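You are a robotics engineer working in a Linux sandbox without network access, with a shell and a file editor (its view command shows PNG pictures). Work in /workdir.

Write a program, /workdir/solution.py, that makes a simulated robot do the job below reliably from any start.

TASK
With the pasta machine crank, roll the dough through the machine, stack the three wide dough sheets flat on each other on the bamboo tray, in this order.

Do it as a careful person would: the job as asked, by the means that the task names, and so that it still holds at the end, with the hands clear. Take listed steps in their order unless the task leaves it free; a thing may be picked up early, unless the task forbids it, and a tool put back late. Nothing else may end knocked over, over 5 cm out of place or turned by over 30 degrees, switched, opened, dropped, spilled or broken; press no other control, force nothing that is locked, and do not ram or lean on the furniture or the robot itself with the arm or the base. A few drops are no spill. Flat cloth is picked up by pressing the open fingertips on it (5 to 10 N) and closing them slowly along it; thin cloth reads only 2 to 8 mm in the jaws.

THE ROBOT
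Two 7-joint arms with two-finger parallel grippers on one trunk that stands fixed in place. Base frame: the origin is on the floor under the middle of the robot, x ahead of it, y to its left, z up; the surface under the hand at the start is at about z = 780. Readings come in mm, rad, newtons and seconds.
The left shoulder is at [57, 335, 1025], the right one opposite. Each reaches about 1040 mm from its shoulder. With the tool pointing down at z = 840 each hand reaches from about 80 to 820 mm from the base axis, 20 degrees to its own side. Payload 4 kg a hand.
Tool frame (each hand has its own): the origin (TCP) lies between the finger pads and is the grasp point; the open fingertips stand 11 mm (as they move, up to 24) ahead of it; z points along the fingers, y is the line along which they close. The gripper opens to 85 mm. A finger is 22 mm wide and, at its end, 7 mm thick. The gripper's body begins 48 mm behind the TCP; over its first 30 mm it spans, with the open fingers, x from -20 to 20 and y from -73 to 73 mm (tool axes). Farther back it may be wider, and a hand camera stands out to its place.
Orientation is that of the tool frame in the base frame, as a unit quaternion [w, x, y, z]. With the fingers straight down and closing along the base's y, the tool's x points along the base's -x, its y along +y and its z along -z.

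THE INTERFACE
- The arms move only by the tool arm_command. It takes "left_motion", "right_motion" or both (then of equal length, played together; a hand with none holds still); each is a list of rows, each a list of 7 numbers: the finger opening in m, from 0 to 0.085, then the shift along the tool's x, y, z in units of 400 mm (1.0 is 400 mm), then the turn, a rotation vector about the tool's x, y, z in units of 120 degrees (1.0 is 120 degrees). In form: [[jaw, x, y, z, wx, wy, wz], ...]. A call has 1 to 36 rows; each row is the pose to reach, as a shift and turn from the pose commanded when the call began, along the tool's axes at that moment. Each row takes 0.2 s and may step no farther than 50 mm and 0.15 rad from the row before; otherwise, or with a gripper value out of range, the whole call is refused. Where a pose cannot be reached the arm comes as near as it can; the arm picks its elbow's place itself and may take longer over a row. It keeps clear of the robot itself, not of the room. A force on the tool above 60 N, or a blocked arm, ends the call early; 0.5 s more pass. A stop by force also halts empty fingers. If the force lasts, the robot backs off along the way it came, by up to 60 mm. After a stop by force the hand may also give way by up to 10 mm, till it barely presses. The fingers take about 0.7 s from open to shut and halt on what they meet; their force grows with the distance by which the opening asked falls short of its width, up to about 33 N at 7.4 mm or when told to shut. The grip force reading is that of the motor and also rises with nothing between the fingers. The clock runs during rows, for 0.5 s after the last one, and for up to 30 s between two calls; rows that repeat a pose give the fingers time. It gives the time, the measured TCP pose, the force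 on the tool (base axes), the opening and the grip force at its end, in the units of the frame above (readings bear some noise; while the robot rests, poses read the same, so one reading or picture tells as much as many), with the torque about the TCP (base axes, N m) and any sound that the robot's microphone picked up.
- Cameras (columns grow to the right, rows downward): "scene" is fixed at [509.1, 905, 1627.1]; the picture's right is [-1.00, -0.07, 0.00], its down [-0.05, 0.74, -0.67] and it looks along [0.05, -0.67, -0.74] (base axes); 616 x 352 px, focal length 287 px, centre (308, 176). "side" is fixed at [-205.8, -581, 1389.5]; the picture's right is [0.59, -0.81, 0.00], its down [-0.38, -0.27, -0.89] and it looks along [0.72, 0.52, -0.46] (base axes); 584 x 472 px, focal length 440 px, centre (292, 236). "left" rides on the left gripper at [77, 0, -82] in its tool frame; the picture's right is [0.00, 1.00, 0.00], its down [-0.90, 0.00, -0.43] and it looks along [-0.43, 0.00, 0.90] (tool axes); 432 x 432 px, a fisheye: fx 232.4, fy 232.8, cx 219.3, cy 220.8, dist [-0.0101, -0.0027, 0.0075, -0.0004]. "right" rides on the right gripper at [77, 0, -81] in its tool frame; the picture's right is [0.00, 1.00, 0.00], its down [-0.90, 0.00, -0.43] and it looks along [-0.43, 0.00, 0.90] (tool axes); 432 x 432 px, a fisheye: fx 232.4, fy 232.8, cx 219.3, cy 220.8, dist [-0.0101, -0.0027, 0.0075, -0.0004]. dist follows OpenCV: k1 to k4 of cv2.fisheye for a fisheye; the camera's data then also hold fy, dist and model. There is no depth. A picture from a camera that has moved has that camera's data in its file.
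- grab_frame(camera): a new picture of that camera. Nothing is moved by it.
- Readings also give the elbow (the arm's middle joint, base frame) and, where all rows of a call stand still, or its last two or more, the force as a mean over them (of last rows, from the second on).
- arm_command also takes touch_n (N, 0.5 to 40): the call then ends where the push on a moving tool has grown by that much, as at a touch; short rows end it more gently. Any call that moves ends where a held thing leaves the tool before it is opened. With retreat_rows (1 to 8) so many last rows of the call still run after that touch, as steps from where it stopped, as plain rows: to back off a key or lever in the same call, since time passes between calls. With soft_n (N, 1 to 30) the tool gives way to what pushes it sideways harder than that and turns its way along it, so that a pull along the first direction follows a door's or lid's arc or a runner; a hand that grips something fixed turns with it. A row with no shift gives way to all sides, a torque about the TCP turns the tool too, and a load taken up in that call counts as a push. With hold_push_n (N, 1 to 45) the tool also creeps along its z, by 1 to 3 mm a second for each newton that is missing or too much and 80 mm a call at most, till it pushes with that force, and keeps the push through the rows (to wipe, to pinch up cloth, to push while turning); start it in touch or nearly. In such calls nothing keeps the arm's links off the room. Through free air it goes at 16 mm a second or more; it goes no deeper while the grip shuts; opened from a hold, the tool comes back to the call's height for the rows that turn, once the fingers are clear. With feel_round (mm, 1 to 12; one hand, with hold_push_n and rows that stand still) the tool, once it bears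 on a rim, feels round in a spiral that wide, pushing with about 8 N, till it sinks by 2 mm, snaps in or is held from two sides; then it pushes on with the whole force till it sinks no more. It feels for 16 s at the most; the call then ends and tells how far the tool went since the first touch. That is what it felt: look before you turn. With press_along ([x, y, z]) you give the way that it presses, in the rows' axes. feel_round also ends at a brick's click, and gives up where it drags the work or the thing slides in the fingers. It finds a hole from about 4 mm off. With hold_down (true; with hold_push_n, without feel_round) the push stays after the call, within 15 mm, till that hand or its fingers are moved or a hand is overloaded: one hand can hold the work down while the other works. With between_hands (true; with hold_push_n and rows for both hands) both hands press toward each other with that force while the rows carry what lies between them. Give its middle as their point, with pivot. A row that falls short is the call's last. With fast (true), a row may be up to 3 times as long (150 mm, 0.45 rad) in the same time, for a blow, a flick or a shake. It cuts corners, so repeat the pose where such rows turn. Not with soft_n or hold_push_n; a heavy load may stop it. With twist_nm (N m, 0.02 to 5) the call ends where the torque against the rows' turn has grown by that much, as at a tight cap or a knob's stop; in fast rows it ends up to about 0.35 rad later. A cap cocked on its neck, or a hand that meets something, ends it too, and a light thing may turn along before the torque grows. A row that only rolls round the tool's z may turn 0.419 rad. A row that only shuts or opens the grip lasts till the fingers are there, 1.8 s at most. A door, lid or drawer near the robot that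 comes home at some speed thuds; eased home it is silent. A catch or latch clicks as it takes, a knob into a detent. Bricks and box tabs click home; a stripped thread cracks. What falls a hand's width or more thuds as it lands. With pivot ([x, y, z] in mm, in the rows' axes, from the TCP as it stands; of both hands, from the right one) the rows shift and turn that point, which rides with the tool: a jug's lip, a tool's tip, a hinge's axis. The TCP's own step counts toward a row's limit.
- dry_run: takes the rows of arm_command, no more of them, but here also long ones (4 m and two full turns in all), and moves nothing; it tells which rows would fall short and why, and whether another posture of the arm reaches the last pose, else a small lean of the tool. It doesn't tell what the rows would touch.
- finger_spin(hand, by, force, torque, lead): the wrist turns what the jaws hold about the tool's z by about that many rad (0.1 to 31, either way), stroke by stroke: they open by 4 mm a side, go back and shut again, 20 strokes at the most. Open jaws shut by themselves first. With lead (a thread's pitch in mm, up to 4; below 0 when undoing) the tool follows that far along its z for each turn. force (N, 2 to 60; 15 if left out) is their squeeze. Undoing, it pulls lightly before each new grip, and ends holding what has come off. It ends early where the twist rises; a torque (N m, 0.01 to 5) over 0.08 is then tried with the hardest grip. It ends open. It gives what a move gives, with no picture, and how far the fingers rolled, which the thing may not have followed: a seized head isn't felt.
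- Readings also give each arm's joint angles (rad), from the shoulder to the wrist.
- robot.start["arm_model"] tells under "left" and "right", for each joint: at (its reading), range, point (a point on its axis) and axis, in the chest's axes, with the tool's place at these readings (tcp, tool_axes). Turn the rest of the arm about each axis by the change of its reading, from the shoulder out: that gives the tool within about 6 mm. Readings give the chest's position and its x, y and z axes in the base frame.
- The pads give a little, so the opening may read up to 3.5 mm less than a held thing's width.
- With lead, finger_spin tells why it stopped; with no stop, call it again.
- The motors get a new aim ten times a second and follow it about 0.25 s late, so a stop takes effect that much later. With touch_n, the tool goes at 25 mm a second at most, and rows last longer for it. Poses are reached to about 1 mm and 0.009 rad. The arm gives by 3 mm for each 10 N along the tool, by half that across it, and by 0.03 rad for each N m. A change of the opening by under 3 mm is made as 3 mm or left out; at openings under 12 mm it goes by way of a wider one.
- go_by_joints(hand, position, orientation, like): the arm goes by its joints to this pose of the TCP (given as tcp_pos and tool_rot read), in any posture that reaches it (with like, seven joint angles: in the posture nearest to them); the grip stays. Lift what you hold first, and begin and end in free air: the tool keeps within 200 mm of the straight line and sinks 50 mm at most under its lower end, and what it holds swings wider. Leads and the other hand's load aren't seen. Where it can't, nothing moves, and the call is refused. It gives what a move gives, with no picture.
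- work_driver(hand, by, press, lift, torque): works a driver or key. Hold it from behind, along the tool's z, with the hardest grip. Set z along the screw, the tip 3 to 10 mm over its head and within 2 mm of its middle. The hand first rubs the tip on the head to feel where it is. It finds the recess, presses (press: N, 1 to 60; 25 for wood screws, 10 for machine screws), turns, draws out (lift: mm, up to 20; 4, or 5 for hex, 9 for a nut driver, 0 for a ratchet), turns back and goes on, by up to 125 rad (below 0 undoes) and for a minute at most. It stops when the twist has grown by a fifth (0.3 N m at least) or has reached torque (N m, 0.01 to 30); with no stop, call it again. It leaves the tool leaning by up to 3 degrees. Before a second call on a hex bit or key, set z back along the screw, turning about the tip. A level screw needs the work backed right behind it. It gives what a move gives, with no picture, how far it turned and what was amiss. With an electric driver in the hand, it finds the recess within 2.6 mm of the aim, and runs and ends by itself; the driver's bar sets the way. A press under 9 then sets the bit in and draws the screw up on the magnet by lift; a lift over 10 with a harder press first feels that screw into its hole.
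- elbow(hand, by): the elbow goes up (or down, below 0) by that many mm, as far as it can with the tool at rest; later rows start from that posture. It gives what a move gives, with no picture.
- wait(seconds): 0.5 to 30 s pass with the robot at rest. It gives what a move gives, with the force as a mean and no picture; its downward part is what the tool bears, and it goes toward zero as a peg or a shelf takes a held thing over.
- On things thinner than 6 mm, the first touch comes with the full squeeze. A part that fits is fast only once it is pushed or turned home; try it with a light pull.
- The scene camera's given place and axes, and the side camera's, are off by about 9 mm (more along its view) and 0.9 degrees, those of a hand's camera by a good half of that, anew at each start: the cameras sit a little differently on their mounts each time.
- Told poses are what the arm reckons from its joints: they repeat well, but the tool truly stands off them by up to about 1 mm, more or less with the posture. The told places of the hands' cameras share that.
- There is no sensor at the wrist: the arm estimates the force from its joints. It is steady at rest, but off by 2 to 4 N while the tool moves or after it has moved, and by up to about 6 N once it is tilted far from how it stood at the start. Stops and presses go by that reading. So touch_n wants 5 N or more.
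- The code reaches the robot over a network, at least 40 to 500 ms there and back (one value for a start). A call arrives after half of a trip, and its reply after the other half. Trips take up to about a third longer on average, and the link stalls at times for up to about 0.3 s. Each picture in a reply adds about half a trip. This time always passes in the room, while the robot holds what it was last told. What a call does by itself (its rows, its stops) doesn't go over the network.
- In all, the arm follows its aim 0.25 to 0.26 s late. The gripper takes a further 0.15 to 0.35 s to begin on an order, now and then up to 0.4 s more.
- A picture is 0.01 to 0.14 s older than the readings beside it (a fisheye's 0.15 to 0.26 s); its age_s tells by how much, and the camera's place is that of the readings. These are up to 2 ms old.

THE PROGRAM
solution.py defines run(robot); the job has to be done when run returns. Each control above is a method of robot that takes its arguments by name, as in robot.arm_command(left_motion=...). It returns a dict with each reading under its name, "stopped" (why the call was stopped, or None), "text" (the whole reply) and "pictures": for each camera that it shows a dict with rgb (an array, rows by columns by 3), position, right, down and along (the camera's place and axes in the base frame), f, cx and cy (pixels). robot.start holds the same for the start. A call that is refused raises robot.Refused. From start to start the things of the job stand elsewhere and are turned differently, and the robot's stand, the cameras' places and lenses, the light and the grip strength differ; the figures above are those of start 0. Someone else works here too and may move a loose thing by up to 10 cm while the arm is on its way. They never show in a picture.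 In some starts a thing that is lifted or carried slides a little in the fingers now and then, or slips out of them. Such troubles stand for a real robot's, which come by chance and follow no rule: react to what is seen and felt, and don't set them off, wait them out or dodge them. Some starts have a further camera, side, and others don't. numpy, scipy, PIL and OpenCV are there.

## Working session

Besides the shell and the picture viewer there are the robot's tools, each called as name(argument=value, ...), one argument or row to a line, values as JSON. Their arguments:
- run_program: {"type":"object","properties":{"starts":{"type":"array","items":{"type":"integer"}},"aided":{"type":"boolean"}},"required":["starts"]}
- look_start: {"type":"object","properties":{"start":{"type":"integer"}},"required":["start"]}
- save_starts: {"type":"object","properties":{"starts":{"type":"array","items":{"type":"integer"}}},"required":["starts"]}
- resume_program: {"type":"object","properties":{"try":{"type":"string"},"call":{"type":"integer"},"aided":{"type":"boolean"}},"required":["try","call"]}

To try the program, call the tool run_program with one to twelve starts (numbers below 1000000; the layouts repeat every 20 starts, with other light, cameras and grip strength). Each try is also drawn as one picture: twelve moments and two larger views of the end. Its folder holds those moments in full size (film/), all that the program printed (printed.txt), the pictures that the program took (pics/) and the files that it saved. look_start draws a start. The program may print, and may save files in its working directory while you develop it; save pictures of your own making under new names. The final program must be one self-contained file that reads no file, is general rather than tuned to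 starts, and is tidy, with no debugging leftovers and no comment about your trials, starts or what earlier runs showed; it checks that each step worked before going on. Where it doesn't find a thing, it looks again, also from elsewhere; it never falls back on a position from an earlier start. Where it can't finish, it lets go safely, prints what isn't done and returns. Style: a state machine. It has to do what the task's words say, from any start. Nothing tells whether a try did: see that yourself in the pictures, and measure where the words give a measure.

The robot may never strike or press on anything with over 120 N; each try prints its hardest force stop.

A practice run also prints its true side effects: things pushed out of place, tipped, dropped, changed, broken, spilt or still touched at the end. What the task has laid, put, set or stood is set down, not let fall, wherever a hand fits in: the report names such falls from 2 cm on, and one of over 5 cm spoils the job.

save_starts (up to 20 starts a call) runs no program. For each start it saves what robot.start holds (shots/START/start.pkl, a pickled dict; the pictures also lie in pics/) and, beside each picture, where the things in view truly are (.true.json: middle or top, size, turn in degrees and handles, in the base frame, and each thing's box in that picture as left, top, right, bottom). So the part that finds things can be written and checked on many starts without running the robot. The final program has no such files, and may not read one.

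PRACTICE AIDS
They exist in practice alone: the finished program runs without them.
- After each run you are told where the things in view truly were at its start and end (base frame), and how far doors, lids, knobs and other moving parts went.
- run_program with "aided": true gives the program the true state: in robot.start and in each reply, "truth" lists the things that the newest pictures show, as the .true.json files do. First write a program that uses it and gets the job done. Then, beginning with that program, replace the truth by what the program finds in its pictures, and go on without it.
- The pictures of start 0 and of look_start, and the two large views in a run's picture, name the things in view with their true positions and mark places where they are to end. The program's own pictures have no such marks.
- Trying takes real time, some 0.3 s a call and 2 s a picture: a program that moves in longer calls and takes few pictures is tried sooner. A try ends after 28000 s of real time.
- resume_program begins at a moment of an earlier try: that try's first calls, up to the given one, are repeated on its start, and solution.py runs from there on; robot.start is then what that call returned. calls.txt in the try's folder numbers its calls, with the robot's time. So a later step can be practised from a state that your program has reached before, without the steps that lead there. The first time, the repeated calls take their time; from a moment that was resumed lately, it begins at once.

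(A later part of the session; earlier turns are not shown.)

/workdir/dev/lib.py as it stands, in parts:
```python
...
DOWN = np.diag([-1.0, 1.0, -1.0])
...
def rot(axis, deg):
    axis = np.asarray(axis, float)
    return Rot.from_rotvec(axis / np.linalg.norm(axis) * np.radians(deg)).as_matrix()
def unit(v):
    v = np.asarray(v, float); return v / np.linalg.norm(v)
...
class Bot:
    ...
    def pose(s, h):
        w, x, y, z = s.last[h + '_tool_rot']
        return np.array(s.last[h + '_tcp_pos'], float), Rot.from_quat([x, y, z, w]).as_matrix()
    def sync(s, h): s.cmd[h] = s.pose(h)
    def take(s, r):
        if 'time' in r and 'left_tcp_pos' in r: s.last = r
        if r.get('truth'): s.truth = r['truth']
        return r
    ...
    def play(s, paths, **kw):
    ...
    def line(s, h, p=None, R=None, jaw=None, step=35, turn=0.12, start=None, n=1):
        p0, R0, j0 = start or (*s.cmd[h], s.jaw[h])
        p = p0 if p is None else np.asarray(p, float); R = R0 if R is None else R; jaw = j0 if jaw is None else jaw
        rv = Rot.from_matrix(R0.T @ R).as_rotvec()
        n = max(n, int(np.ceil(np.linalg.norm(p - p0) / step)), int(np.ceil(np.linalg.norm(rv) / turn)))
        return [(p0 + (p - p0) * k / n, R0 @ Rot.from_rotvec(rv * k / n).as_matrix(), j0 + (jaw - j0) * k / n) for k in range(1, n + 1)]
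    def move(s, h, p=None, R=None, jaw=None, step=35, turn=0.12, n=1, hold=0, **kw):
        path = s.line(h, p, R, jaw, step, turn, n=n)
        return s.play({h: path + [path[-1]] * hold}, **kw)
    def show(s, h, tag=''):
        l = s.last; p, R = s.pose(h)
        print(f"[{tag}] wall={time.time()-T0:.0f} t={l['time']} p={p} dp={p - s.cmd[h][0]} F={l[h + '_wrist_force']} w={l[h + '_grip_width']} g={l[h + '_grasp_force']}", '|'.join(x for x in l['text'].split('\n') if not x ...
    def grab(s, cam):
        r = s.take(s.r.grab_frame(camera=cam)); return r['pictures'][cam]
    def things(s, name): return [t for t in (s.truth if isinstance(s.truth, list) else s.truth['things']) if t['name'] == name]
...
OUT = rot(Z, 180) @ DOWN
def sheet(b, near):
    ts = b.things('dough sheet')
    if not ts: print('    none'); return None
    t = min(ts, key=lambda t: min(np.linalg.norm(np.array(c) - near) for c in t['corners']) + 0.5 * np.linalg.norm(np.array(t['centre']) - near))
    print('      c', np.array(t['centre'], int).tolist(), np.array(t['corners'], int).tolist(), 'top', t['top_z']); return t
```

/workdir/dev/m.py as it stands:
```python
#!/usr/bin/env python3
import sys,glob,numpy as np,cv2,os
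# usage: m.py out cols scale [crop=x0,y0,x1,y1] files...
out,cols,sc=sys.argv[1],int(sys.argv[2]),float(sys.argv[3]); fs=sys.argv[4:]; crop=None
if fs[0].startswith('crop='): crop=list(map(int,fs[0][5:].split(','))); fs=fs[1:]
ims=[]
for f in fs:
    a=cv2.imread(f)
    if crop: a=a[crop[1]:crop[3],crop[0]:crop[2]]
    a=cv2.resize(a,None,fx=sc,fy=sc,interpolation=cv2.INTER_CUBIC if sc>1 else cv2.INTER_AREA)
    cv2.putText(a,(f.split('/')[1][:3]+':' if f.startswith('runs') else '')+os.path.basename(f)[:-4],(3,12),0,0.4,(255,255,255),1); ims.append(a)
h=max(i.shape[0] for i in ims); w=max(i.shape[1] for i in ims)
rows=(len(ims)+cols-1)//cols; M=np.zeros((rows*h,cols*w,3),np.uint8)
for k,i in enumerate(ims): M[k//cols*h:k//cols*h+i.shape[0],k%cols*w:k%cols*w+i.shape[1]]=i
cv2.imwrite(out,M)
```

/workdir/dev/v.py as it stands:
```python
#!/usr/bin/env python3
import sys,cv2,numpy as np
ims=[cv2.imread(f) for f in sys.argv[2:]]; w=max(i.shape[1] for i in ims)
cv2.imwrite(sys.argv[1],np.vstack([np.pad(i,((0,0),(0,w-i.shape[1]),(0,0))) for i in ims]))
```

View /workdir/dev/a.png

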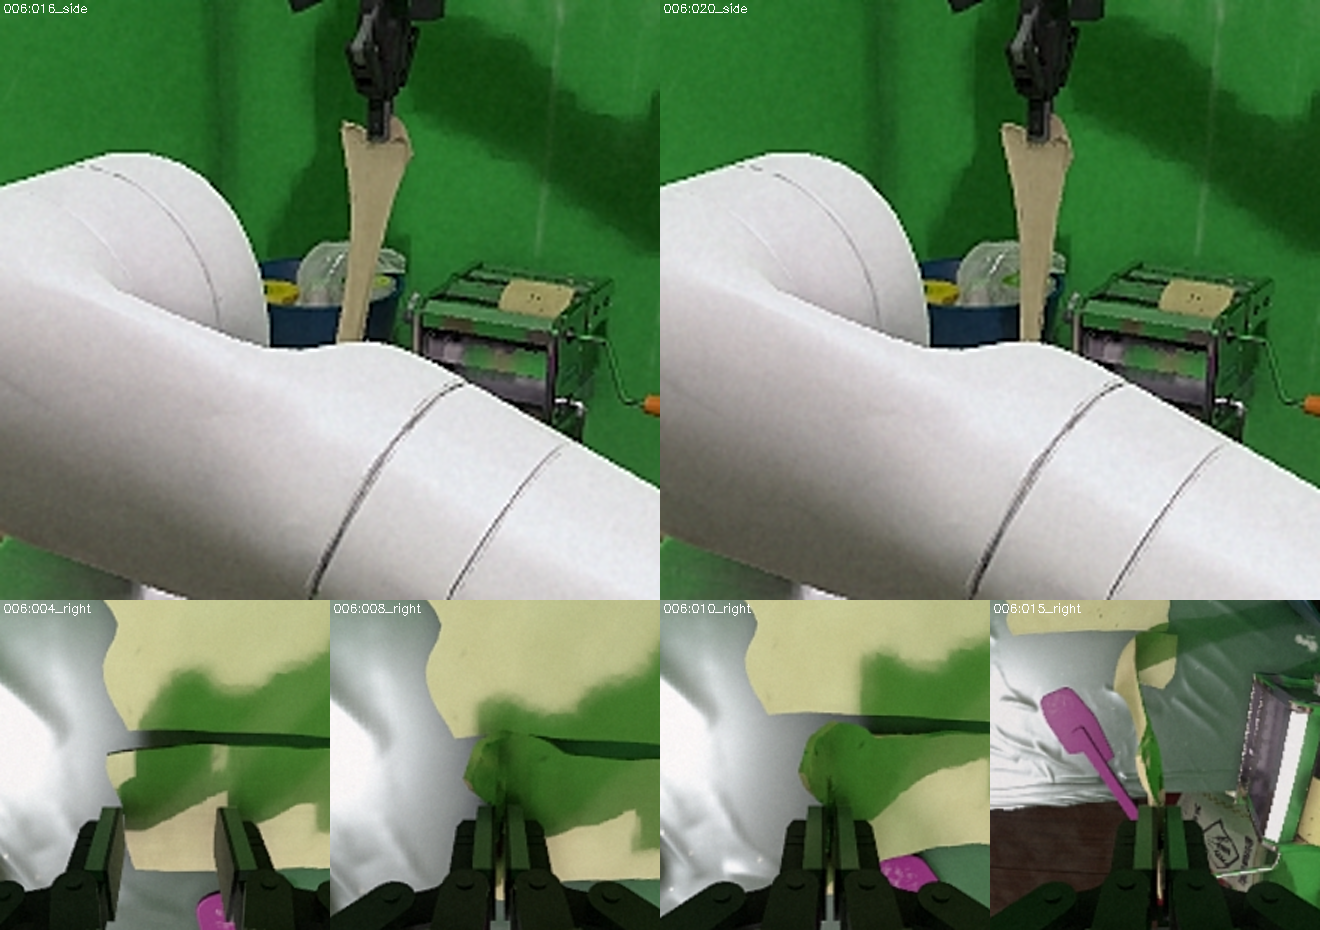

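```bash
cd /workdir; cat > dev/e5.py <<'E'
def run(robot):
    b = Bot(robot); h = 'right'
    sx = robot.start['pictures']['side']['position'][0]
    mode = 'drag' if sx < -600 else 'along' if sx > -350 else 'across'
    c = np.array(min(b.things('dough sheet'), key=lambda t: t['centre'][0])['centre'])
    print(mode)
    def st(tag, *cams):
        b.show(h, tag)
        for c in cams: b.grab(c)
        t = min(b.things('dough sheet'), key=lambda t: t['centre'][0])
        return sheet(b, np.array(t['centre']))
    b.move(h, [550, c[1] + 50, 1000], rot(Z, -90 if b.last['right_joint angles'][6] > 0 else 90) @ DOWN, turn=.145)
    p = c + ([0, 85, 0] if mode == 'drag' else [0, 0, 0]); R = OUT if mode != 'across' else b.cmd[h][1]; z = R[:, 2]; w = 30
    b.move(h, p - z * 32, R, w, turn=.145); st('above', h)
    b.move(h, p - z * 12, R, touch_n=5, step=2)
    b.move(h, jaw=3, n=6, hold=1, hold_push_n=6); st('pinch', h)
    g = b.cmd[h][0]
    b.move(h, g + [0, 0, 14], step=8); b.sync(h); t = st('lift1')
    if mode == 'drag':
        b.move(h, g + [0, 25, 8], step=6); st('d1')
        b.move(h, g + [0, 50, 8], step=6); st('d2', h)
        b.move(h, g + [-50, 70, 8], step=6); st('d3', h)
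        b.move(h, g + [-120, 70, 6], step=6); st('d4', h)
    else:
        b.move(h, g + [0, 0, 60], step=10); st('lift2', 'side')
        b.move(h, g + [0, 0, 130], step=10); st('lift3', 'side', h)
        b.take(robot.wait(seconds=4)); st('wait', 'side')
        b.move(h, g + [0, 0, 60], step=10); st('down1', 'side')
        b.move(h, g + [0, 0, 30], step=10); st('down2', 'side')
        b.move(h, g + [0, 0, 10], step=10); st('down3', 'side', h)
    b.move(h, jaw=16); st('open')
    b.move(h, b.cmd[h][0] + [0, 0, 60]); st('up', h)
E
cat dev/lib.py dev/e5.py > solution.py
```

```text
(no output)
```

run_program(
  starts=[16,2,18],
  aided=true,
)

```text
start 16: the program ran to its end; ended at 25 s after 17 calls; force stops 0; side effects: none; picture: runs/007_start16/film.png
truly, at the start (base frame, mm): pasta machine crank middle [503.0, -495.0, 871.0], turned to -0.0 degrees (shut 0.0, open 360.0); flattened dough piece middle [532.0, -547.0, 901.0]; dough sheet middle [804.0, -276.0, 782.0]; dough sheet middle [740.0, -286.0, 782.0]; dough sheet middle [676.0, -285.0, 782.0]; bamboo tray middle [662.0, 468.0, 796.0], turned -88.0 degrees; purple spatula middle [522.0, -296.0, 784.0], turned -151.0 degrees; dough lump middle [616.0, 74.0, 827.0]; floury dough bowl middle [608.0, 58.0, 827.0], turned -90.0 degrees; plain roller middle [566.0, -548.0, 880.0], turned to -0.0 degrees (shut 0.0, open 360.0); thickness dial middle [668.0, -536.0, 880.0], turned to 45.0 degrees (shut 0.0, open 270.0); left wide noodle roller middle [563.0, -600.0, 887.0], turned to 0.0 degrees (shut 0.0, open 360.0); right wide noodle roller middle [562.0, -617.0, 887.0], turned to 0.0 degrees (shut 0.0, open 360.0); left fine noodle roller middle [561.0, -635.0,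 887.0], turned to 0.0 degrees (shut 0.0, open 360.0); right fine noodle roller middle [560.0, -652.0, 887.0], turned to 0.0 degrees (shut 0.0, open 360.0)
truly, at the end (base frame, mm): pasta machine crank middle [503.0, -495.0, 871.0], turned to -0.0 degrees (shut 0.0, open 360.0); flattened dough piece middle [532.0, -547.0, 901.0]; dough sheet middle [804.0, -276.0, 782.0]; dough sheet middle [740.0, -286.0, 782.0]; dough sheet middle [647.0, -263.0, 782.0]; bamboo tray middle [662.0, 468.0, 796.0], turned -88.0 degrees; purple spatula middle [522.0, -296.0, 784.0], turned -151.0 degrees; floury dough bowl middle [608.0, 58.0, 827.0], turned -90.0 degrees; dough lump middle [616.0, 74.0, 827.0]; dough ball middle [864.0, -93.0, 795.0]; dough ball middle [811.0, 57.0, 797.0]; dough ball middle [862.0, -39.0, 795.0]; dough ball middle [797.0, 105.0, 797.0]; dough ball middle [867.0, 9.0, 797.0]; dough ball middle [859.0, 54.0, 795.0]; dough ball middle [910.0, -85.0, 795.0]
truly, parts that move: pasta machine crank turns from 0 (shut) to 360 (open) degrees: -0 at the start, -0 to -0 on the way, -0 at the end; plain roller turns from 0 (shut) to 360 (open) degrees: -0 at the start, -0 to -0 on the way, -0 at the end; thickness dial turns from 0 (shut) to 270 (open) degrees: 45 at the start, 45 to 45 on the way, 45 at the end; left wide noodle roller turns from 0 (shut) to 360 (open) degrees: 0 at the start, 0 to 0 on the way, 0 at the end; right wide noodle roller turns from 0 (shut) to 360 (open) degrees: 0 at the start, 0 to 0 on the way, 0 at the end; left fine noodle roller turns from 0 (shut) to 360 (open) degrees: 0 at the start, 0 to 0 on the way, 0 at the end; right fine noodle roller turns from 0 (shut) to 360 (open) degrees: 0 at the start, 0 to 0 on the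 way, 0 at the end
drag
[above] wall=5 t=5.7 p=[ 676.2 -199.7  813.3] dp=[ 0.2  0.3 -0.7] F=[0.5, 0.9, 0.4] w=29.9 g=0.0 
      c [676, -285, 782] [[703, -182, 781], [649, -191, 781], [636, -373, 782], [702, -380, 781]] top 783.0
[pinch] wall=20 t=11.2 p=[ 676.1 -200.1  806.4] dp=[0. 0. 0.] F=[-0.3, -2.1, 6.3] w=2.5 g=4.7 
      c [676, -284, 782] [[708, -188, 781], [646, -189, 781], [636, -373, 782], [702, -380, 781]] top 789.0
[lift1] wall=28 t=12.6 p=[ 675.3 -199.5  817.2] dp=[0. 0. 0.] F=[0.5, 1.6, -0.6] w=2.2 g=3.4 
      c [676, -283, 783] [[708, -187, 792], [645, -188, 791], [636, -373, 782], [702, -380, 781]] top 801.0
[d1] wall=33 t=14.3 p=[ 676.  -175.8  814.2] dp=[-0.1 -0.7 -0.2] F=[2.1, -1.0, -0.2] w=2.2 g=3.2 
      c [675, -274, 782] [[706, -161, 788], [645, -166, 785], [636, -373, 782], [702, -380, 781]] top 799.0
[d2] wall=37 t=16.1 p=[ 676.3 -150.1  814.2] dp=[ 0.2  0.  -0.2] F=[0.6, 0.0, 0.6] w=2.2 g=3.3 
      c [675, -268, 782] [[706, -137, 788], [645, -141, 785], [636, -373, 782], [702, -380, 781]] top 799.0
[d3] wall=45 t=18.9 p=[ 626.9 -130.4  814.2] dp=[ 0.8 -0.3 -0.2] F=[1.3, 0.9, -0.4] w=2.2 g=2.6 
      c [663, -262, 782] [[702, -380, 781], [656, -116, 790], [596, -121, 786], [636, -373, 782]] top 799.0
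[d4] wall=56 t=22.3 p=[ 556.4 -130.2  812.5] dp=[ 0.3 -0.1  0.1] F=[-0.6, 0.8, 0.9] w=1.4 g=3.0 
      c [646, -263, 782] [[702, -380, 781], [587, -116, 791], [525, -121, 786], [655, -385, 783]] top 798.0
[open] wall=63 t=23.9 p=[ 556.7 -130.4  812.5] dp=[ 0.6 -0.3  0.1] F=[-0.8, 0.7, 0.6] w=15.8 g=0.1 
      c [647, -263, 782] [[702, -380, 781], [591, -117, 790], [531, -125, 785], [655, -385, 783]] top 798.0
[up] wall=65 t=25.1 p=[ 556.6 -130.6  872.6] dp=[ 0.5 -0.5  0.2] F=[0.0, 0.9, 1.0] w=15.5 g=0.1 
      c [647, -263, 782] [[702, -380, 781], [592, -117, 789], [531, -125, 785], [655, -385, 783]] top 798.0

start 2: the program ran to its end; ended at 29 s after 24 calls; force stops 0; side effects: dough sheet is still touched; picture: runs/007_start2/film.png
truly, at the start (base frame, mm): pasta machine crank middle [503.0, -495.0, 871.0], turned to -0.0 degrees (shut 0.0, open 360.0); flattened dough piece middle [532.0, -547.0, 901.0]; dough sheet middle [804.0, -276.0, 782.0]; dough sheet middle [740.0, -286.0, 782.0]; dough sheet middle [676.0, -285.0, 782.0]; bamboo tray middle [645.0, 463.0, 796.0], turned -94.0 degrees; purple spatula middle [522.0, -296.0, 784.0], turned -151.0 degrees; dough lump middle [616.0, 74.0, 827.0]; floury dough bowl middle [608.0, 58.0, 827.0], turned -90.0 degrees; plain roller middle [566.0, -548.0, 880.0], turned to -0.0 degrees (shut 0.0, open 360.0); thickness dial middle [668.0, -536.0, 880.0], turned to 45.0 degrees (shut 0.0, open 270.0); left wide noodle roller middle [563.0, -600.0, 887.0], turned to 0.0 degrees (shut 0.0, open 360.0); right wide noodle roller middle [562.0, -617.0, 887.0], turned to 0.0 degrees (shut 0.0, open 360.0); left fine noodle roller middle [561.0, -635.0, 887.0], turned to 0.0 degrees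 (shut 0.0, open 360.0); right fine noodle roller middle [560.0, -652.0, 887.0], turned to 0.0 degrees (shut 0.0, open 360.0); dough ball middle [797.0, 105.0, 797.0]
truly, at the end (base frame, mm): pasta machine crank middle [503.0, -495.0, 871.0], turned to -0.0 degrees (shut 0.0, open 360.0); flattened dough piece middle [532.0, -547.0, 901.0]; dough sheet middle [804.0, -276.0, 782.0]; dough sheet middle [740.0, -286.0, 782.0]; dough sheet middle [678.0, -283.0, 819.0]; bamboo tray middle [645.0, 463.0, 796.0], turned -94.0 degrees; purple spatula middle [522.0, -296.0, 784.0], turned -151.0 degrees; thickness dial middle [668.0, -536.0, 880.0], turned to 45.0 degrees (shut 0.0, open 270.0); dough ball middle [864.0, -93.0, 795.0]; plain roller middle [566.0, -548.0, 880.0], turned to -0.0 degrees (shut 0.0, open 360.0); dough lump middle [616.0, 74.0, 827.0]; floury dough bowl middle [608.0, 58.0, 827.0], turned -90.0 degrees; baking powder lid middle [750.0, -585.0, 884.0], turned 100.0 degrees; baking powder tub middle [750.0, -585.0, 835.0], turned 100.0 degrees; dough ball middle [910.0, -85.0, 795.0]; dough ball middle [862.0, -39.0, 795.0]
truly, parts that move: pasta machine crank turns from 0 (shut) to 360 (open) degrees: -0 at the start, -0 to -0 on the way, -0 at the end; plain roller turns from 0 (shut) to 360 (open) degrees: -0 at the start, -0 to -0 on the way, -0 at the end; thickness dial turns from 0 (shut) to 270 (open) degrees: 45 at the start, 45 to 45 on the way, 45 at the end; left wide noodle roller turns from 0 (shut) to 360 (open) degrees: 0 at the start, 0 to 0 on the way, 0 at the end; right wide noodle roller turns from 0 (shut) to 360 (open) degrees: 0 at the start, 0 to 0 on the way, 0 at the end; left fine noodle roller turns from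 0 (shut) to 360 (open) degrees: 0 at the start, 0 to 0 on the way, 0 at the end; right fine noodle roller turns from 0 (shut) to 360 (open) degrees: 0 at the start, 0 to 0 on the way, 0 at the end
along
[above] wall=5 t=5.7 p=[ 675.4 -284.8  813.7] dp=[-0.6  0.2 -0.3] F=[-1.9, 0.9, 0.3] w=30.5 g=0.1 
      c [676, -285, 782] [[703, -182, 781], [649, -191, 781], [636, -373, 782], [702, -380, 781]] top 783.0
[pinch] wall=29 t=11.7 p=[ 677.4 -285.   806.2] dp=[0. 0. 0.] F=[-0.7, -0.2, 5.4] w=1.7 g=0.0 
      c [676, -286, 782] [[703, -183, 781], [654, -189, 780], [636, -373, 782], [702, -380, 781]] top 788.0
[lift1] wall=44 t=12.9 p=[ 675.4 -285.2  815.9] dp=[0. 0. 0.] F=[-0.5, 0.0, 0.9] w=1.7 g=0.2 
      c [675, -286, 784] [[703, -183, 781], [654, -189, 780], [636, -373, 782], [702, -380, 781]] top 798.0
[lift2] wall=58 t=14.7 p=[ 677.2 -284.4  867. ] dp=[-0.2  0.6  0.8] F=[0.5, -0.2, 1.1] w=1.7 g=0.1 
      c [677, -285, 811] [[701, -201, 783], [649, -213, 785], [639, -354, 788], [703, -362, 785]] top 849.0
[lift3] wall=82 t=16.8 p=[ 677.3 -284.9  936.1] dp=[-0.1  0.1 -0.1] F=[-1.0, -0.4, -1.1] w=1.7 g=0.0 
      c [677, -285, 866] [[705, -262, 845], [647, -260, 833], [641, -304, 830], [707, -314, 822]] top 918.0
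[wait] wall=123 t=21.6 p=[ 677.5 -284.9  936.6] dp=[0.1 0.1 0.4] F=[-1.6, 0.2, -2.0] w=1.7 g=0.1 
      c [677, -285, 862] [[704, -265, 840], [646, -264, 828], [642, -299, 825], [707, -309, 835]] top 918.0
[down1] wall=135 t=23.7 p=[ 677.8 -285.2  866.2] dp=[ 0.4 -0.2  0. ] F=[0.0, -1.4, 0.8] w=1.7 g=0.1 
      c [677, -284, 809] [[707, -250, 801], [654, -240, 797], [650, -323, 800], [705, -322, 798]] top 848.0
[down2] wall=144 t=25.0 p=[ 677.1 -285.3  836.2] dp=[-0.3 -0.3  0. ] F=[-0.7, -0.6, 0.3] w=1.7 g=0.0 
      c [677, -284, 795] [[708, -243, 792], [652, -235, 791], [645, -326, 789], [701, -332, 793]] top 818.0
[down3] wall=151 t=26.2 p=[ 677.6 -284.7  816.2] dp=[0.2 0.3 0. ] F=[-0.2, 0.2, 1.2] w=1.7 g=0.0 
      c [677, -283, 787] [[706, -238, 790], [650, -232, 787], [648, -332, 788], [704, -331, 787]] top 799.0
[open] wall=162 t=27.6 p=[ 677.5 -284.8  816.5] dp=[0.1 0.2 0.3] F=[-0.1, 0.2, 1.1] w=16.3 g=0.1 
      c [677, -284, 787] [[706, -238, 790], [650, -232, 787], [648, -332, 788], [704, -331, 788]] top 800.0
[up] wall=169 t=28.6 p=[ 677.2 -284.6  876.2] dp=[-0.2  0.4  0. ] F=[-0.7, 1.3, -1.3] w=16.3 g=0.1 
      c [677, -283, 819] [[712, -256, 819], [652, -250, 807], [643, -307, 814], [701, -317, 811]] top 860.0

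start 18: the program ran to its end; ended at 38 s after 24 calls; force stops 0; side effects: dough sheet is still touched; picture: runs/007_start18/film.png
truly, at the start (base frame, mm): pasta machine crank middle [503.0, -595.0, 871.0], turned to -0.0 degrees (shut 0.0, open 360.0); flattened dough piece middle [532.0, -647.0, 901.0]; dough sheet middle [804.0, -376.0, 782.0]; dough sheet middle [740.0, -385.0, 782.0]; dough sheet middle [676.0, -385.0, 782.0]; bamboo tray middle [680.0, 353.0, 796.0], turned -87.0 degrees; dough lump middle [616.0, -26.0, 827.0]; floury dough bowl middle [608.0, -42.0, 827.0], turned -90.0 degrees; purple spatula middle [522.0, -396.0, 784.0], turned -151.0 degrees; plain roller middle [566.0, -648.0, 880.0], turned to -0.0 degrees (shut 0.0, open 360.0); left wide noodle roller middle [563.0, -699.0, 887.0], turned to 0.0 degrees (shut 0.0, open 360.0); thickness dial middle [668.0, -636.0, 880.0], turned to 45.0 degrees (shut 0.0, open 270.0); right wide noodle roller middle [562.0, -716.0, 887.0], turned to 0.0 degrees (shut 0.0, open 360.0); dough ball middle [797.0, 5.0, 797.0]; left fine noodle roller middle [561.0, -735.0, 887.0], turned to 0.0 degrees (shut 0.0, open 360.0); right fine noodle roller middle [560.0, -752.0, 887.0], turned to 0.0 degrees (shut 0.0, open 360.0)
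truly, at the end (base frame, mm): pasta machine crank middle [503.0, -595.0, 871.0], turned to -0.0 degrees (shut 0.0, open 360.0); flattened dough piece middle [532.0, -647.0, 901.0]; dough sheet middle [804.0, -376.0, 782.0]; dough sheet middle [740.0, -385.0, 782.0]; dough sheet middle [678.0, -383.0, 823.0]; bamboo tray middle [680.0, 353.0, 796.0], turned -87.0 degrees; purple spatula middle [522.0, -396.0, 784.0], turned -151.0 degrees; thickness dial middle [668.0, -636.0, 880.0], turned to 45.0 degrees (shut 0.0, open 270.0); dough ball middle [864.0, -193.0, 795.0]; dough lump middle [616.0, -26.0, 827.0]; floury dough bowl middle [608.0, -42.0, 827.0], turned -90.0 degrees; baking powder lid middle [750.0, -685.0, 884.0], turned 100.0 degrees; baking powder tub middle [750.0, -685.0, 835.0], turned 100.0 degrees; dough ball middle [910.0, -185.0, 795.0]; dough ball middle [862.0, -139.0, 795.0]; left wide noodle roller middle [563.0, -699.0, 887.0], turned to 0.0 degrees (shut 0.0, open 360.0)
truly, parts that move: pasta machine crank turns from 0 (shut) to 360 (open) degrees: -0 at the start, -0 to -0 on the way, -0 at the end; plain roller turns from 0 (shut) to 360 (open) degrees: -0 at the start, -0 to -0 on the way, -0 at the end; left wide noodle roller turns from 0 (shut) to 360 (open) degrees: 0 at the start, 0 to 0 on the way, 0 at the end; thickness dial turns from 0 (shut) to 270 (open) degrees: 45 at the start, 45 to 45 on the way, 45 at the end; right wide noodle roller turns from 0 (shut) to 360 (open) degrees: 0 at the start, 0 to 0 on the way, 0 at the end; left fine noodle roller turns from 0 (shut) to 360 (open) degrees: 0 at the start, 0 to 0 on the way, 0 at the end; right fine noodle roller turns from 0 (shut) to 360 (open) degrees: 0 at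 the start, 0 to 0 on the way, 0 at the end
across
[above] wall=4 t=5.5 p=[ 676.6 -384.7  814.1] dp=[0.6 0.3 0.1] F=[0.8, 0.8, 1.1] w=30.4 g=0.0 
      c [676, -385, 782] [[703, -281, 781], [649, -291, 781], [636, -473, 782], [702, -480, 781]] top 783.0
[pinch] wall=23 t=12.6 p=[ 677.  -385.   807.2] dp=[0. 0. 0.] F=[0.5, 0.8, 6.3] w=1.7 g=0.1 
      c [677, -384, 782] [[703, -280, 781], [655, -286, 780], [636, -473, 782], [702, -480, 781]] top 789.0
[lift1] wall=35 t=14.5 p=[ 675.9 -384.6  817. ] dp=[0. 0. 0.] F=[0.4, 0.2, 0.5] w=2.0 g=0.0 
      c [677, -385, 785] [[703, -280, 781], [655, -287, 780], [636, -473, 782], [702, -480, 781]] top 800.0
[lift2] wall=48 t=16.6 p=[ 677.  -385.4  868.4] dp=[ 0.  -0.4  1.2] F=[1.4, 0.9, -0.8] w=2.0 g=0.0 
      c [682, -386, 813] [[713, -302, 785], [666, -311, 783], [641, -458, 788], [706, -462, 785]] top 851.0
[lift3] wall=64 t=19.7 p=[ 677.5 -385.2  938.1] dp=[ 0.5 -0.2  0.9] F=[0.3, 0.1, 0.8] w=1.7 g=0.1 
      c [683, -385, 872] [[719, -354, 848], [662, -354, 839], [644, -417, 833], [711, -415, 829]] top 920.0
[wait] wall=96 t=25.8 p=[ 677.5 -385.   937.7] dp=[0.5 0.  0.5] F=[0.3, 0.2, 1.1] w=1.7 g=0.0 
      c [682, -385, 870] [[717, -356, 844], [660, -355, 837], [643, -415, 830], [710, -414, 826]] top 920.0
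[down1] wall=113 t=28.8 p=[ 677.7 -385.1  867.1] dp=[ 0.7 -0.1 -0.1] F=[2.1, 1.0, 1.5] w=2.0 g=0.1 
      c [679, -383, 811] [[716, -339, 801], [666, -339, 802], [641, -413, 804], [701, -432, 796]] top 850.0
[down2] wall=124 t=31.0 p=[ 677.2 -385.6  837.9] dp=[ 0.2 -0.6  0.7] F=[0.9, 0.6, 2.4] w=2.0 g=0.0 
      c [678, -383, 796] [[718, -334, 793], [666, -332, 791], [645, -423, 792], [696, -447, 790]] top 821.0
[down3] wall=137 t=33.0 p=[ 677.4 -385.5  817.4] dp=[ 0.4 -0.5  0.2] F=[2.2, 0.0, 1.3] w=2.0 g=0.1 
      c [678, -383, 788] [[718, -336, 794], [663, -331, 786], [642, -424, 787], [698, -447, 784]] top 801.0
[open] wall=151 t=35.8 p=[ 677.  -385.2  817.6] dp=[ 0.  -0.2  0.4] F=[1.9, 0.3, 1.1] w=16.5 g=0.0 
      c [677, -383, 788] [[718, -338, 789], [663, -331, 785], [642, -424, 787], [698, -447, 784]] top 802.0
[up] wall=160 t=37.2 p=[ 676.9 -385.3  877.7] dp=[-0.1 -0.3  0.5] F=[1.2, 0.1, -0.6] w=16.5 g=0.0 
      c [678, -383, 824] [[718, -354, 824], [662, -345, 820], [636, -405, 822], [703, -419, 804]] top 862.0
```

```bash
cd /workdir; cat runs/007_start2/calls.txt | tr '\n' ';'; cat > dev/z.py <<'E'
#!/usr/bin/env python3
# usage: z.py out cols size x,y,z half_mm files... : crop around a 3D point
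import sys,json,numpy as np,cv2,os
out,cols,size=sys.argv[1],int(sys.argv[2]),int(sys.argv[3]); P=np.array(sys.argv[4].split(','),float); half=float(sys.argv[5]); ims=[]
for f in sys.argv[6:]:
    c=json.load(open(f[:-4]+'.json')); a=cv2.imread(f); o=np.array(c['position']); A=np.array([c['right'],c['down'],c['along']])
    v=(P-o)/np.linalg.norm(P-o); r=np.cross(A[1],v); r/=np.linalg.norm(r); d=np.cross(v,r)
    u=np.linspace(-half,half,size); Q=(P+u[None,:,None]*r+u[:,None,None]*d-o)@A.T
    if 'dist' in c:
        rr=np.hypot(Q[...,0],Q[...,1]); th=np.arctan2(rr,Q[...,2]); k=c['dist']; s=th*(1+k[0]*th**2+k[1]*th**4+k[2]*th**6+k[3]*th**8)/rr
    else: s=1/Q[...,2]
    a=cv2.remap(a,(c['cx']+c['f']*s*Q[...,0]).astype('f4'),(c['cy']+c['f']*s*Q[...,1]).astype('f4'),cv2.INTER_CUBIC)
    cv2.putText(a,f.split('/')[1][4:]+':'+os.path.basename(f)[:-4],(3,12),0,0.4,(255,255,255),1); ims.append(a)
rows=(len(ims)+cols-1)//cols; M=np.zeros((rows*size,cols*size,3),np.uint8)
for k,i in enumerate(ims): M[k//cols*size:(k//cols+1)*size,k%cols*size:(k%cols+1)*size]=i
cv2.imwrite(out,M)
E
chmod +x dev/z.py; dev/z.py dev/b.png 6 230 676,-285,850 100 $(ls runs/007_start2/pics/*side.png | grep -v 000_); dev/z.py dev/c.png 6 230 676,-385,850 100 $(ls runs/007_start18/pics/*side.png | grep -v 000_); dev/m.py dev/d.png 5 1.1 crop=95,80,345,330 $(ls runs/007_start{2,18}/pics/*right.png | grep -v 000_); dev/v.py dev/a.png dev/b.png dev/c.png dev/d.png
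```

```text
1 2.8 s arm_command;2 5.7 s arm_command;3 5.8 s grab_frame;4 7.9 s arm_command;5 11.7 s arm_command;6 11.8 s grab_frame;7 12.9 s arm_command;8 14.7 s arm_command;9 14.7 s grab_frame;10 16.8 s arm_command;11 16.9 s grab_frame;12 17.0 s grab_frame;13 21.6 s wait;14 21.7 s grab_frame;15 23.7 s arm_command;16 23.8 s grab_frame;17 25.0 s arm_command;18 25.1 s grab_frame;19 26.2 s arm_command;20 26.3 s grab_frame;21 26.4 s grab_frame;22 27.6 s arm_command;23 28.6 s arm_command;24 28.7 s grab_frame;
```

View /workdir/dev/a.png

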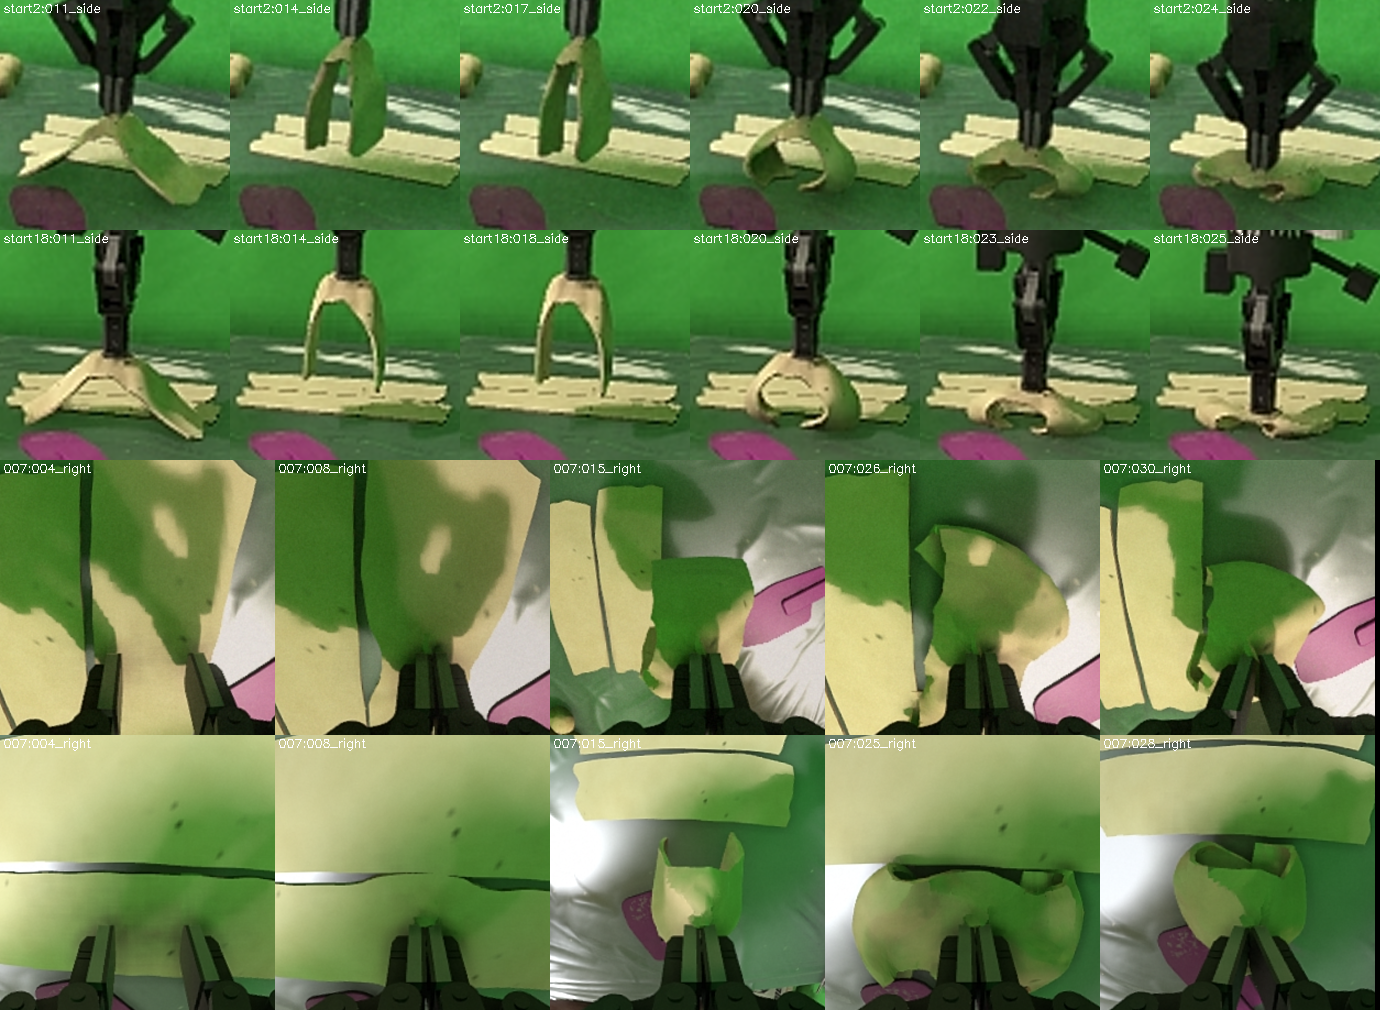

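```bash
cd /workdir
python3 - <<'E' >> dev/lib.py
import pickle
print('LAYOUTS =',[pickle.load(open(f'/workdir/shots/{s}/start.pkl','rb'))['left_tcp_pos'] for s in range(20)])
E
cat >> dev/lib.py <<'E'
def layout(robot): return int(np.argmin(np.linalg.norm(np.array(LAYOUTS) - robot.start['left_tcp_pos'], axis=1)))
SH = {'left': np.array([60, 330, 1025.]), 'right': np.array([60, -330, 1025.])}
def ahead(w): return np.sqrt(57.5 ** 2 - (37 - (85 - w) / 2) ** 2) - 33
def orient(h, tip, out, lean=0.0, skew=1.0, reach=722, cam=1):
    """tool axes at tip: least radial tilt that reaches; closing axis near `out` (outer finger lower by lean)"""
    rad = unit((tip - SH[h]) * [1, 1, 0])
    for a in np.arange(0, 70, 0.5):
        z = np.sin(np.radians(a)) * rad - np.cos(np.radians(a)) * Z
        t = np.cross(Z, rad); t = t * np.sign(t @ out)
        o = unit(out + (t - out) * skew * min(1, a / 8))
        y = unit(o - Z * (o @ z) / z[2])
        L = rot(np.cross(Z, o), lean); y, z = L @ y, L @ z
        if np.linalg.norm(tip - 334 * z - SH[h]) <= reach: break
    s = 1 if cam * np.cross(y, z)[0] > 0 else -1
    return np.column_stack([np.cross(s * y, z), s * y, z]), y
def lowest(R, y, w):
    """offset of the outer finger's lowest corner from the TCP"""
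    return min((R[:, 2] * ahead(w) + R[:, 0] * sx + y * (w / 2 + t) for sx in (-11, 11) for t in (0, 7)), key=lambda v: v[2])
def ends(t):
    c = np.array(t['corners']); c = c[np.argsort(c[:, 1])]
    return {'right': c[:2].mean(0), 'left': c[2:].mean(0)}
E
cat > dev/e6.py <<'E'
VAR = {16: dict(w=40, depth=16, gap=4, lean=0, skew=1, press=5),
       2: dict(w=36, depth=20, gap=4, lean=4, skew=1, press=0),
       14: dict(w=26, depth=15, gap=3.5, lean=4, skew=1, press=0),
       1: dict(w=40, depth=22, gap=4, lean=12, skew=0, press=0)}
def run(robot):
    b = Bot(robot); v = VAR[layout(robot)]; print(v)
    sheets = sorted(b.things('dough sheet'), key=lambda t: t['centre'][0])
    HS = ('left', 'right'); outs = {'left': Y, 'right': -Y}
    b.play({h: b.line(h, [520, -350 if h == 'right' else 50, 1050], rot(Z, -100 if b.last[h + '_joint angles'][6] > 0 else 100) @ DOWN, turn=.145) for h in HS})
    for t in sheets:
        E = ends(t); plan = {}; w = v['w']
        for h in HS:
            e = E[h] * [1, 1, 0] + [0, 0, 780.5]; o = outs[h]
            R, y = orient(h, e - o * v['depth'], o, v['lean'] if (h == 'right' or v['skew']) else 0, v['skew'] if h == 'left' else 0)
            k = np.clip(-R[2, 0] / 0.3, -1, 1) * 8
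            def tcp(pad, w, R=R, y=y, k=k):
                p = pad - R[:, 2] * ahead(w) - y * w / 2 - R[:, 0] * k; p[2] = pad[2] - lowest(R, y, w)[2]; return p
            yh = unit(y * [1, 1, 0]); fin = e - o * (v['depth'] - 2); ini = fin + yh * (v['depth'] - 2 + 5 + 9 * abs(yh[0])) / (yh @ o)
            plan[h] = (R, tcp, ini, fin); print(h, 'z', R[:, 2].round(2).tolist(), 'y', y.round(2).tolist(), ini, fin)
        b.play({h: b.line(h, P[1](P[2], w) + [-20, 0, 110 if t is sheets[0] else 40], P[0], w, turn=.14) for h, P in plan.items()})
        b.play({h: b.line(h, P[1](P[2], w) + [0, 0, 9], P[0], w, step=20) for h, P in plan.items()})
        paths = {}
        for h, (R, tcp, ini, fin) in plan.items():
            b.show(h, 'above')
            p = tcp(ini, w); b.move(h, p - [0, 0, 8], touch_n=5, step=1.5); dz = b.pose(h)[0][2] - p[2]; print('   touch dz', round(dz, 1), b.last[h + '_wrist_force'], bool(b.last['stopped']))
            b.cmd[h] = (p + Z * dz, R)
            n = int((w - v['gap']) / 3.2)
            paths[h] = [(tcp(ini + (fin - ini) * u, w + (v['gap'] - w) * u) + Z * (dz + (0 if v['press'] else 2 * max(0, u - .6) / .4)), R, w + (v['gap'] - w) * u) for u in np.r_[np.linspace(0, 1, n + 1)[1:], 1]]
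        if v['press']:
            for h in HS: b.play({h: paths[h]}, hold_push_n=v['press'], press_along=list(map(float, -plan[h][0][2])))
        else: b.play(paths)
        for h in HS: b.show(h, 'pinch'); b.grab(h)
        c = np.array(t['centre']); sheet(b, c)
        g = {h: paths[h][-1][0] for h in HS}
        b.play({h: b.line(h, g[h] + Z * 75 - outs[h] * 18, step=12) for h in HS})
        for h in HS: b.show(h, 'lift'); b.grab(h)
        sheet(b, c + [0, 0, 50])
        b.play({h: b.line(h, g[h] + Z * 3, step=12) for h in HS})
        b.play({h: b.line(h, jaw=20) for h in HS})
        b.play({h: b.line(h, g[h] + Z * 40, step=12) for h in HS})
        for h in HS: b.show(h, 'free'); b.grab(h)
        if sheet(b, c)['top_z'] > 812: print('STUCK'); return
E
sed -i 's/^def run(robot):/def run_(robot):/' dev/e6.py; cat > dev/tail.py <<'E'
def run(robot):
    try: run_(robot)
    finally: print(' ' * 2500)
E
cat dev/lib.py dev/e6.py dev/tail.py > solution.py
```

```text
(no output)
```

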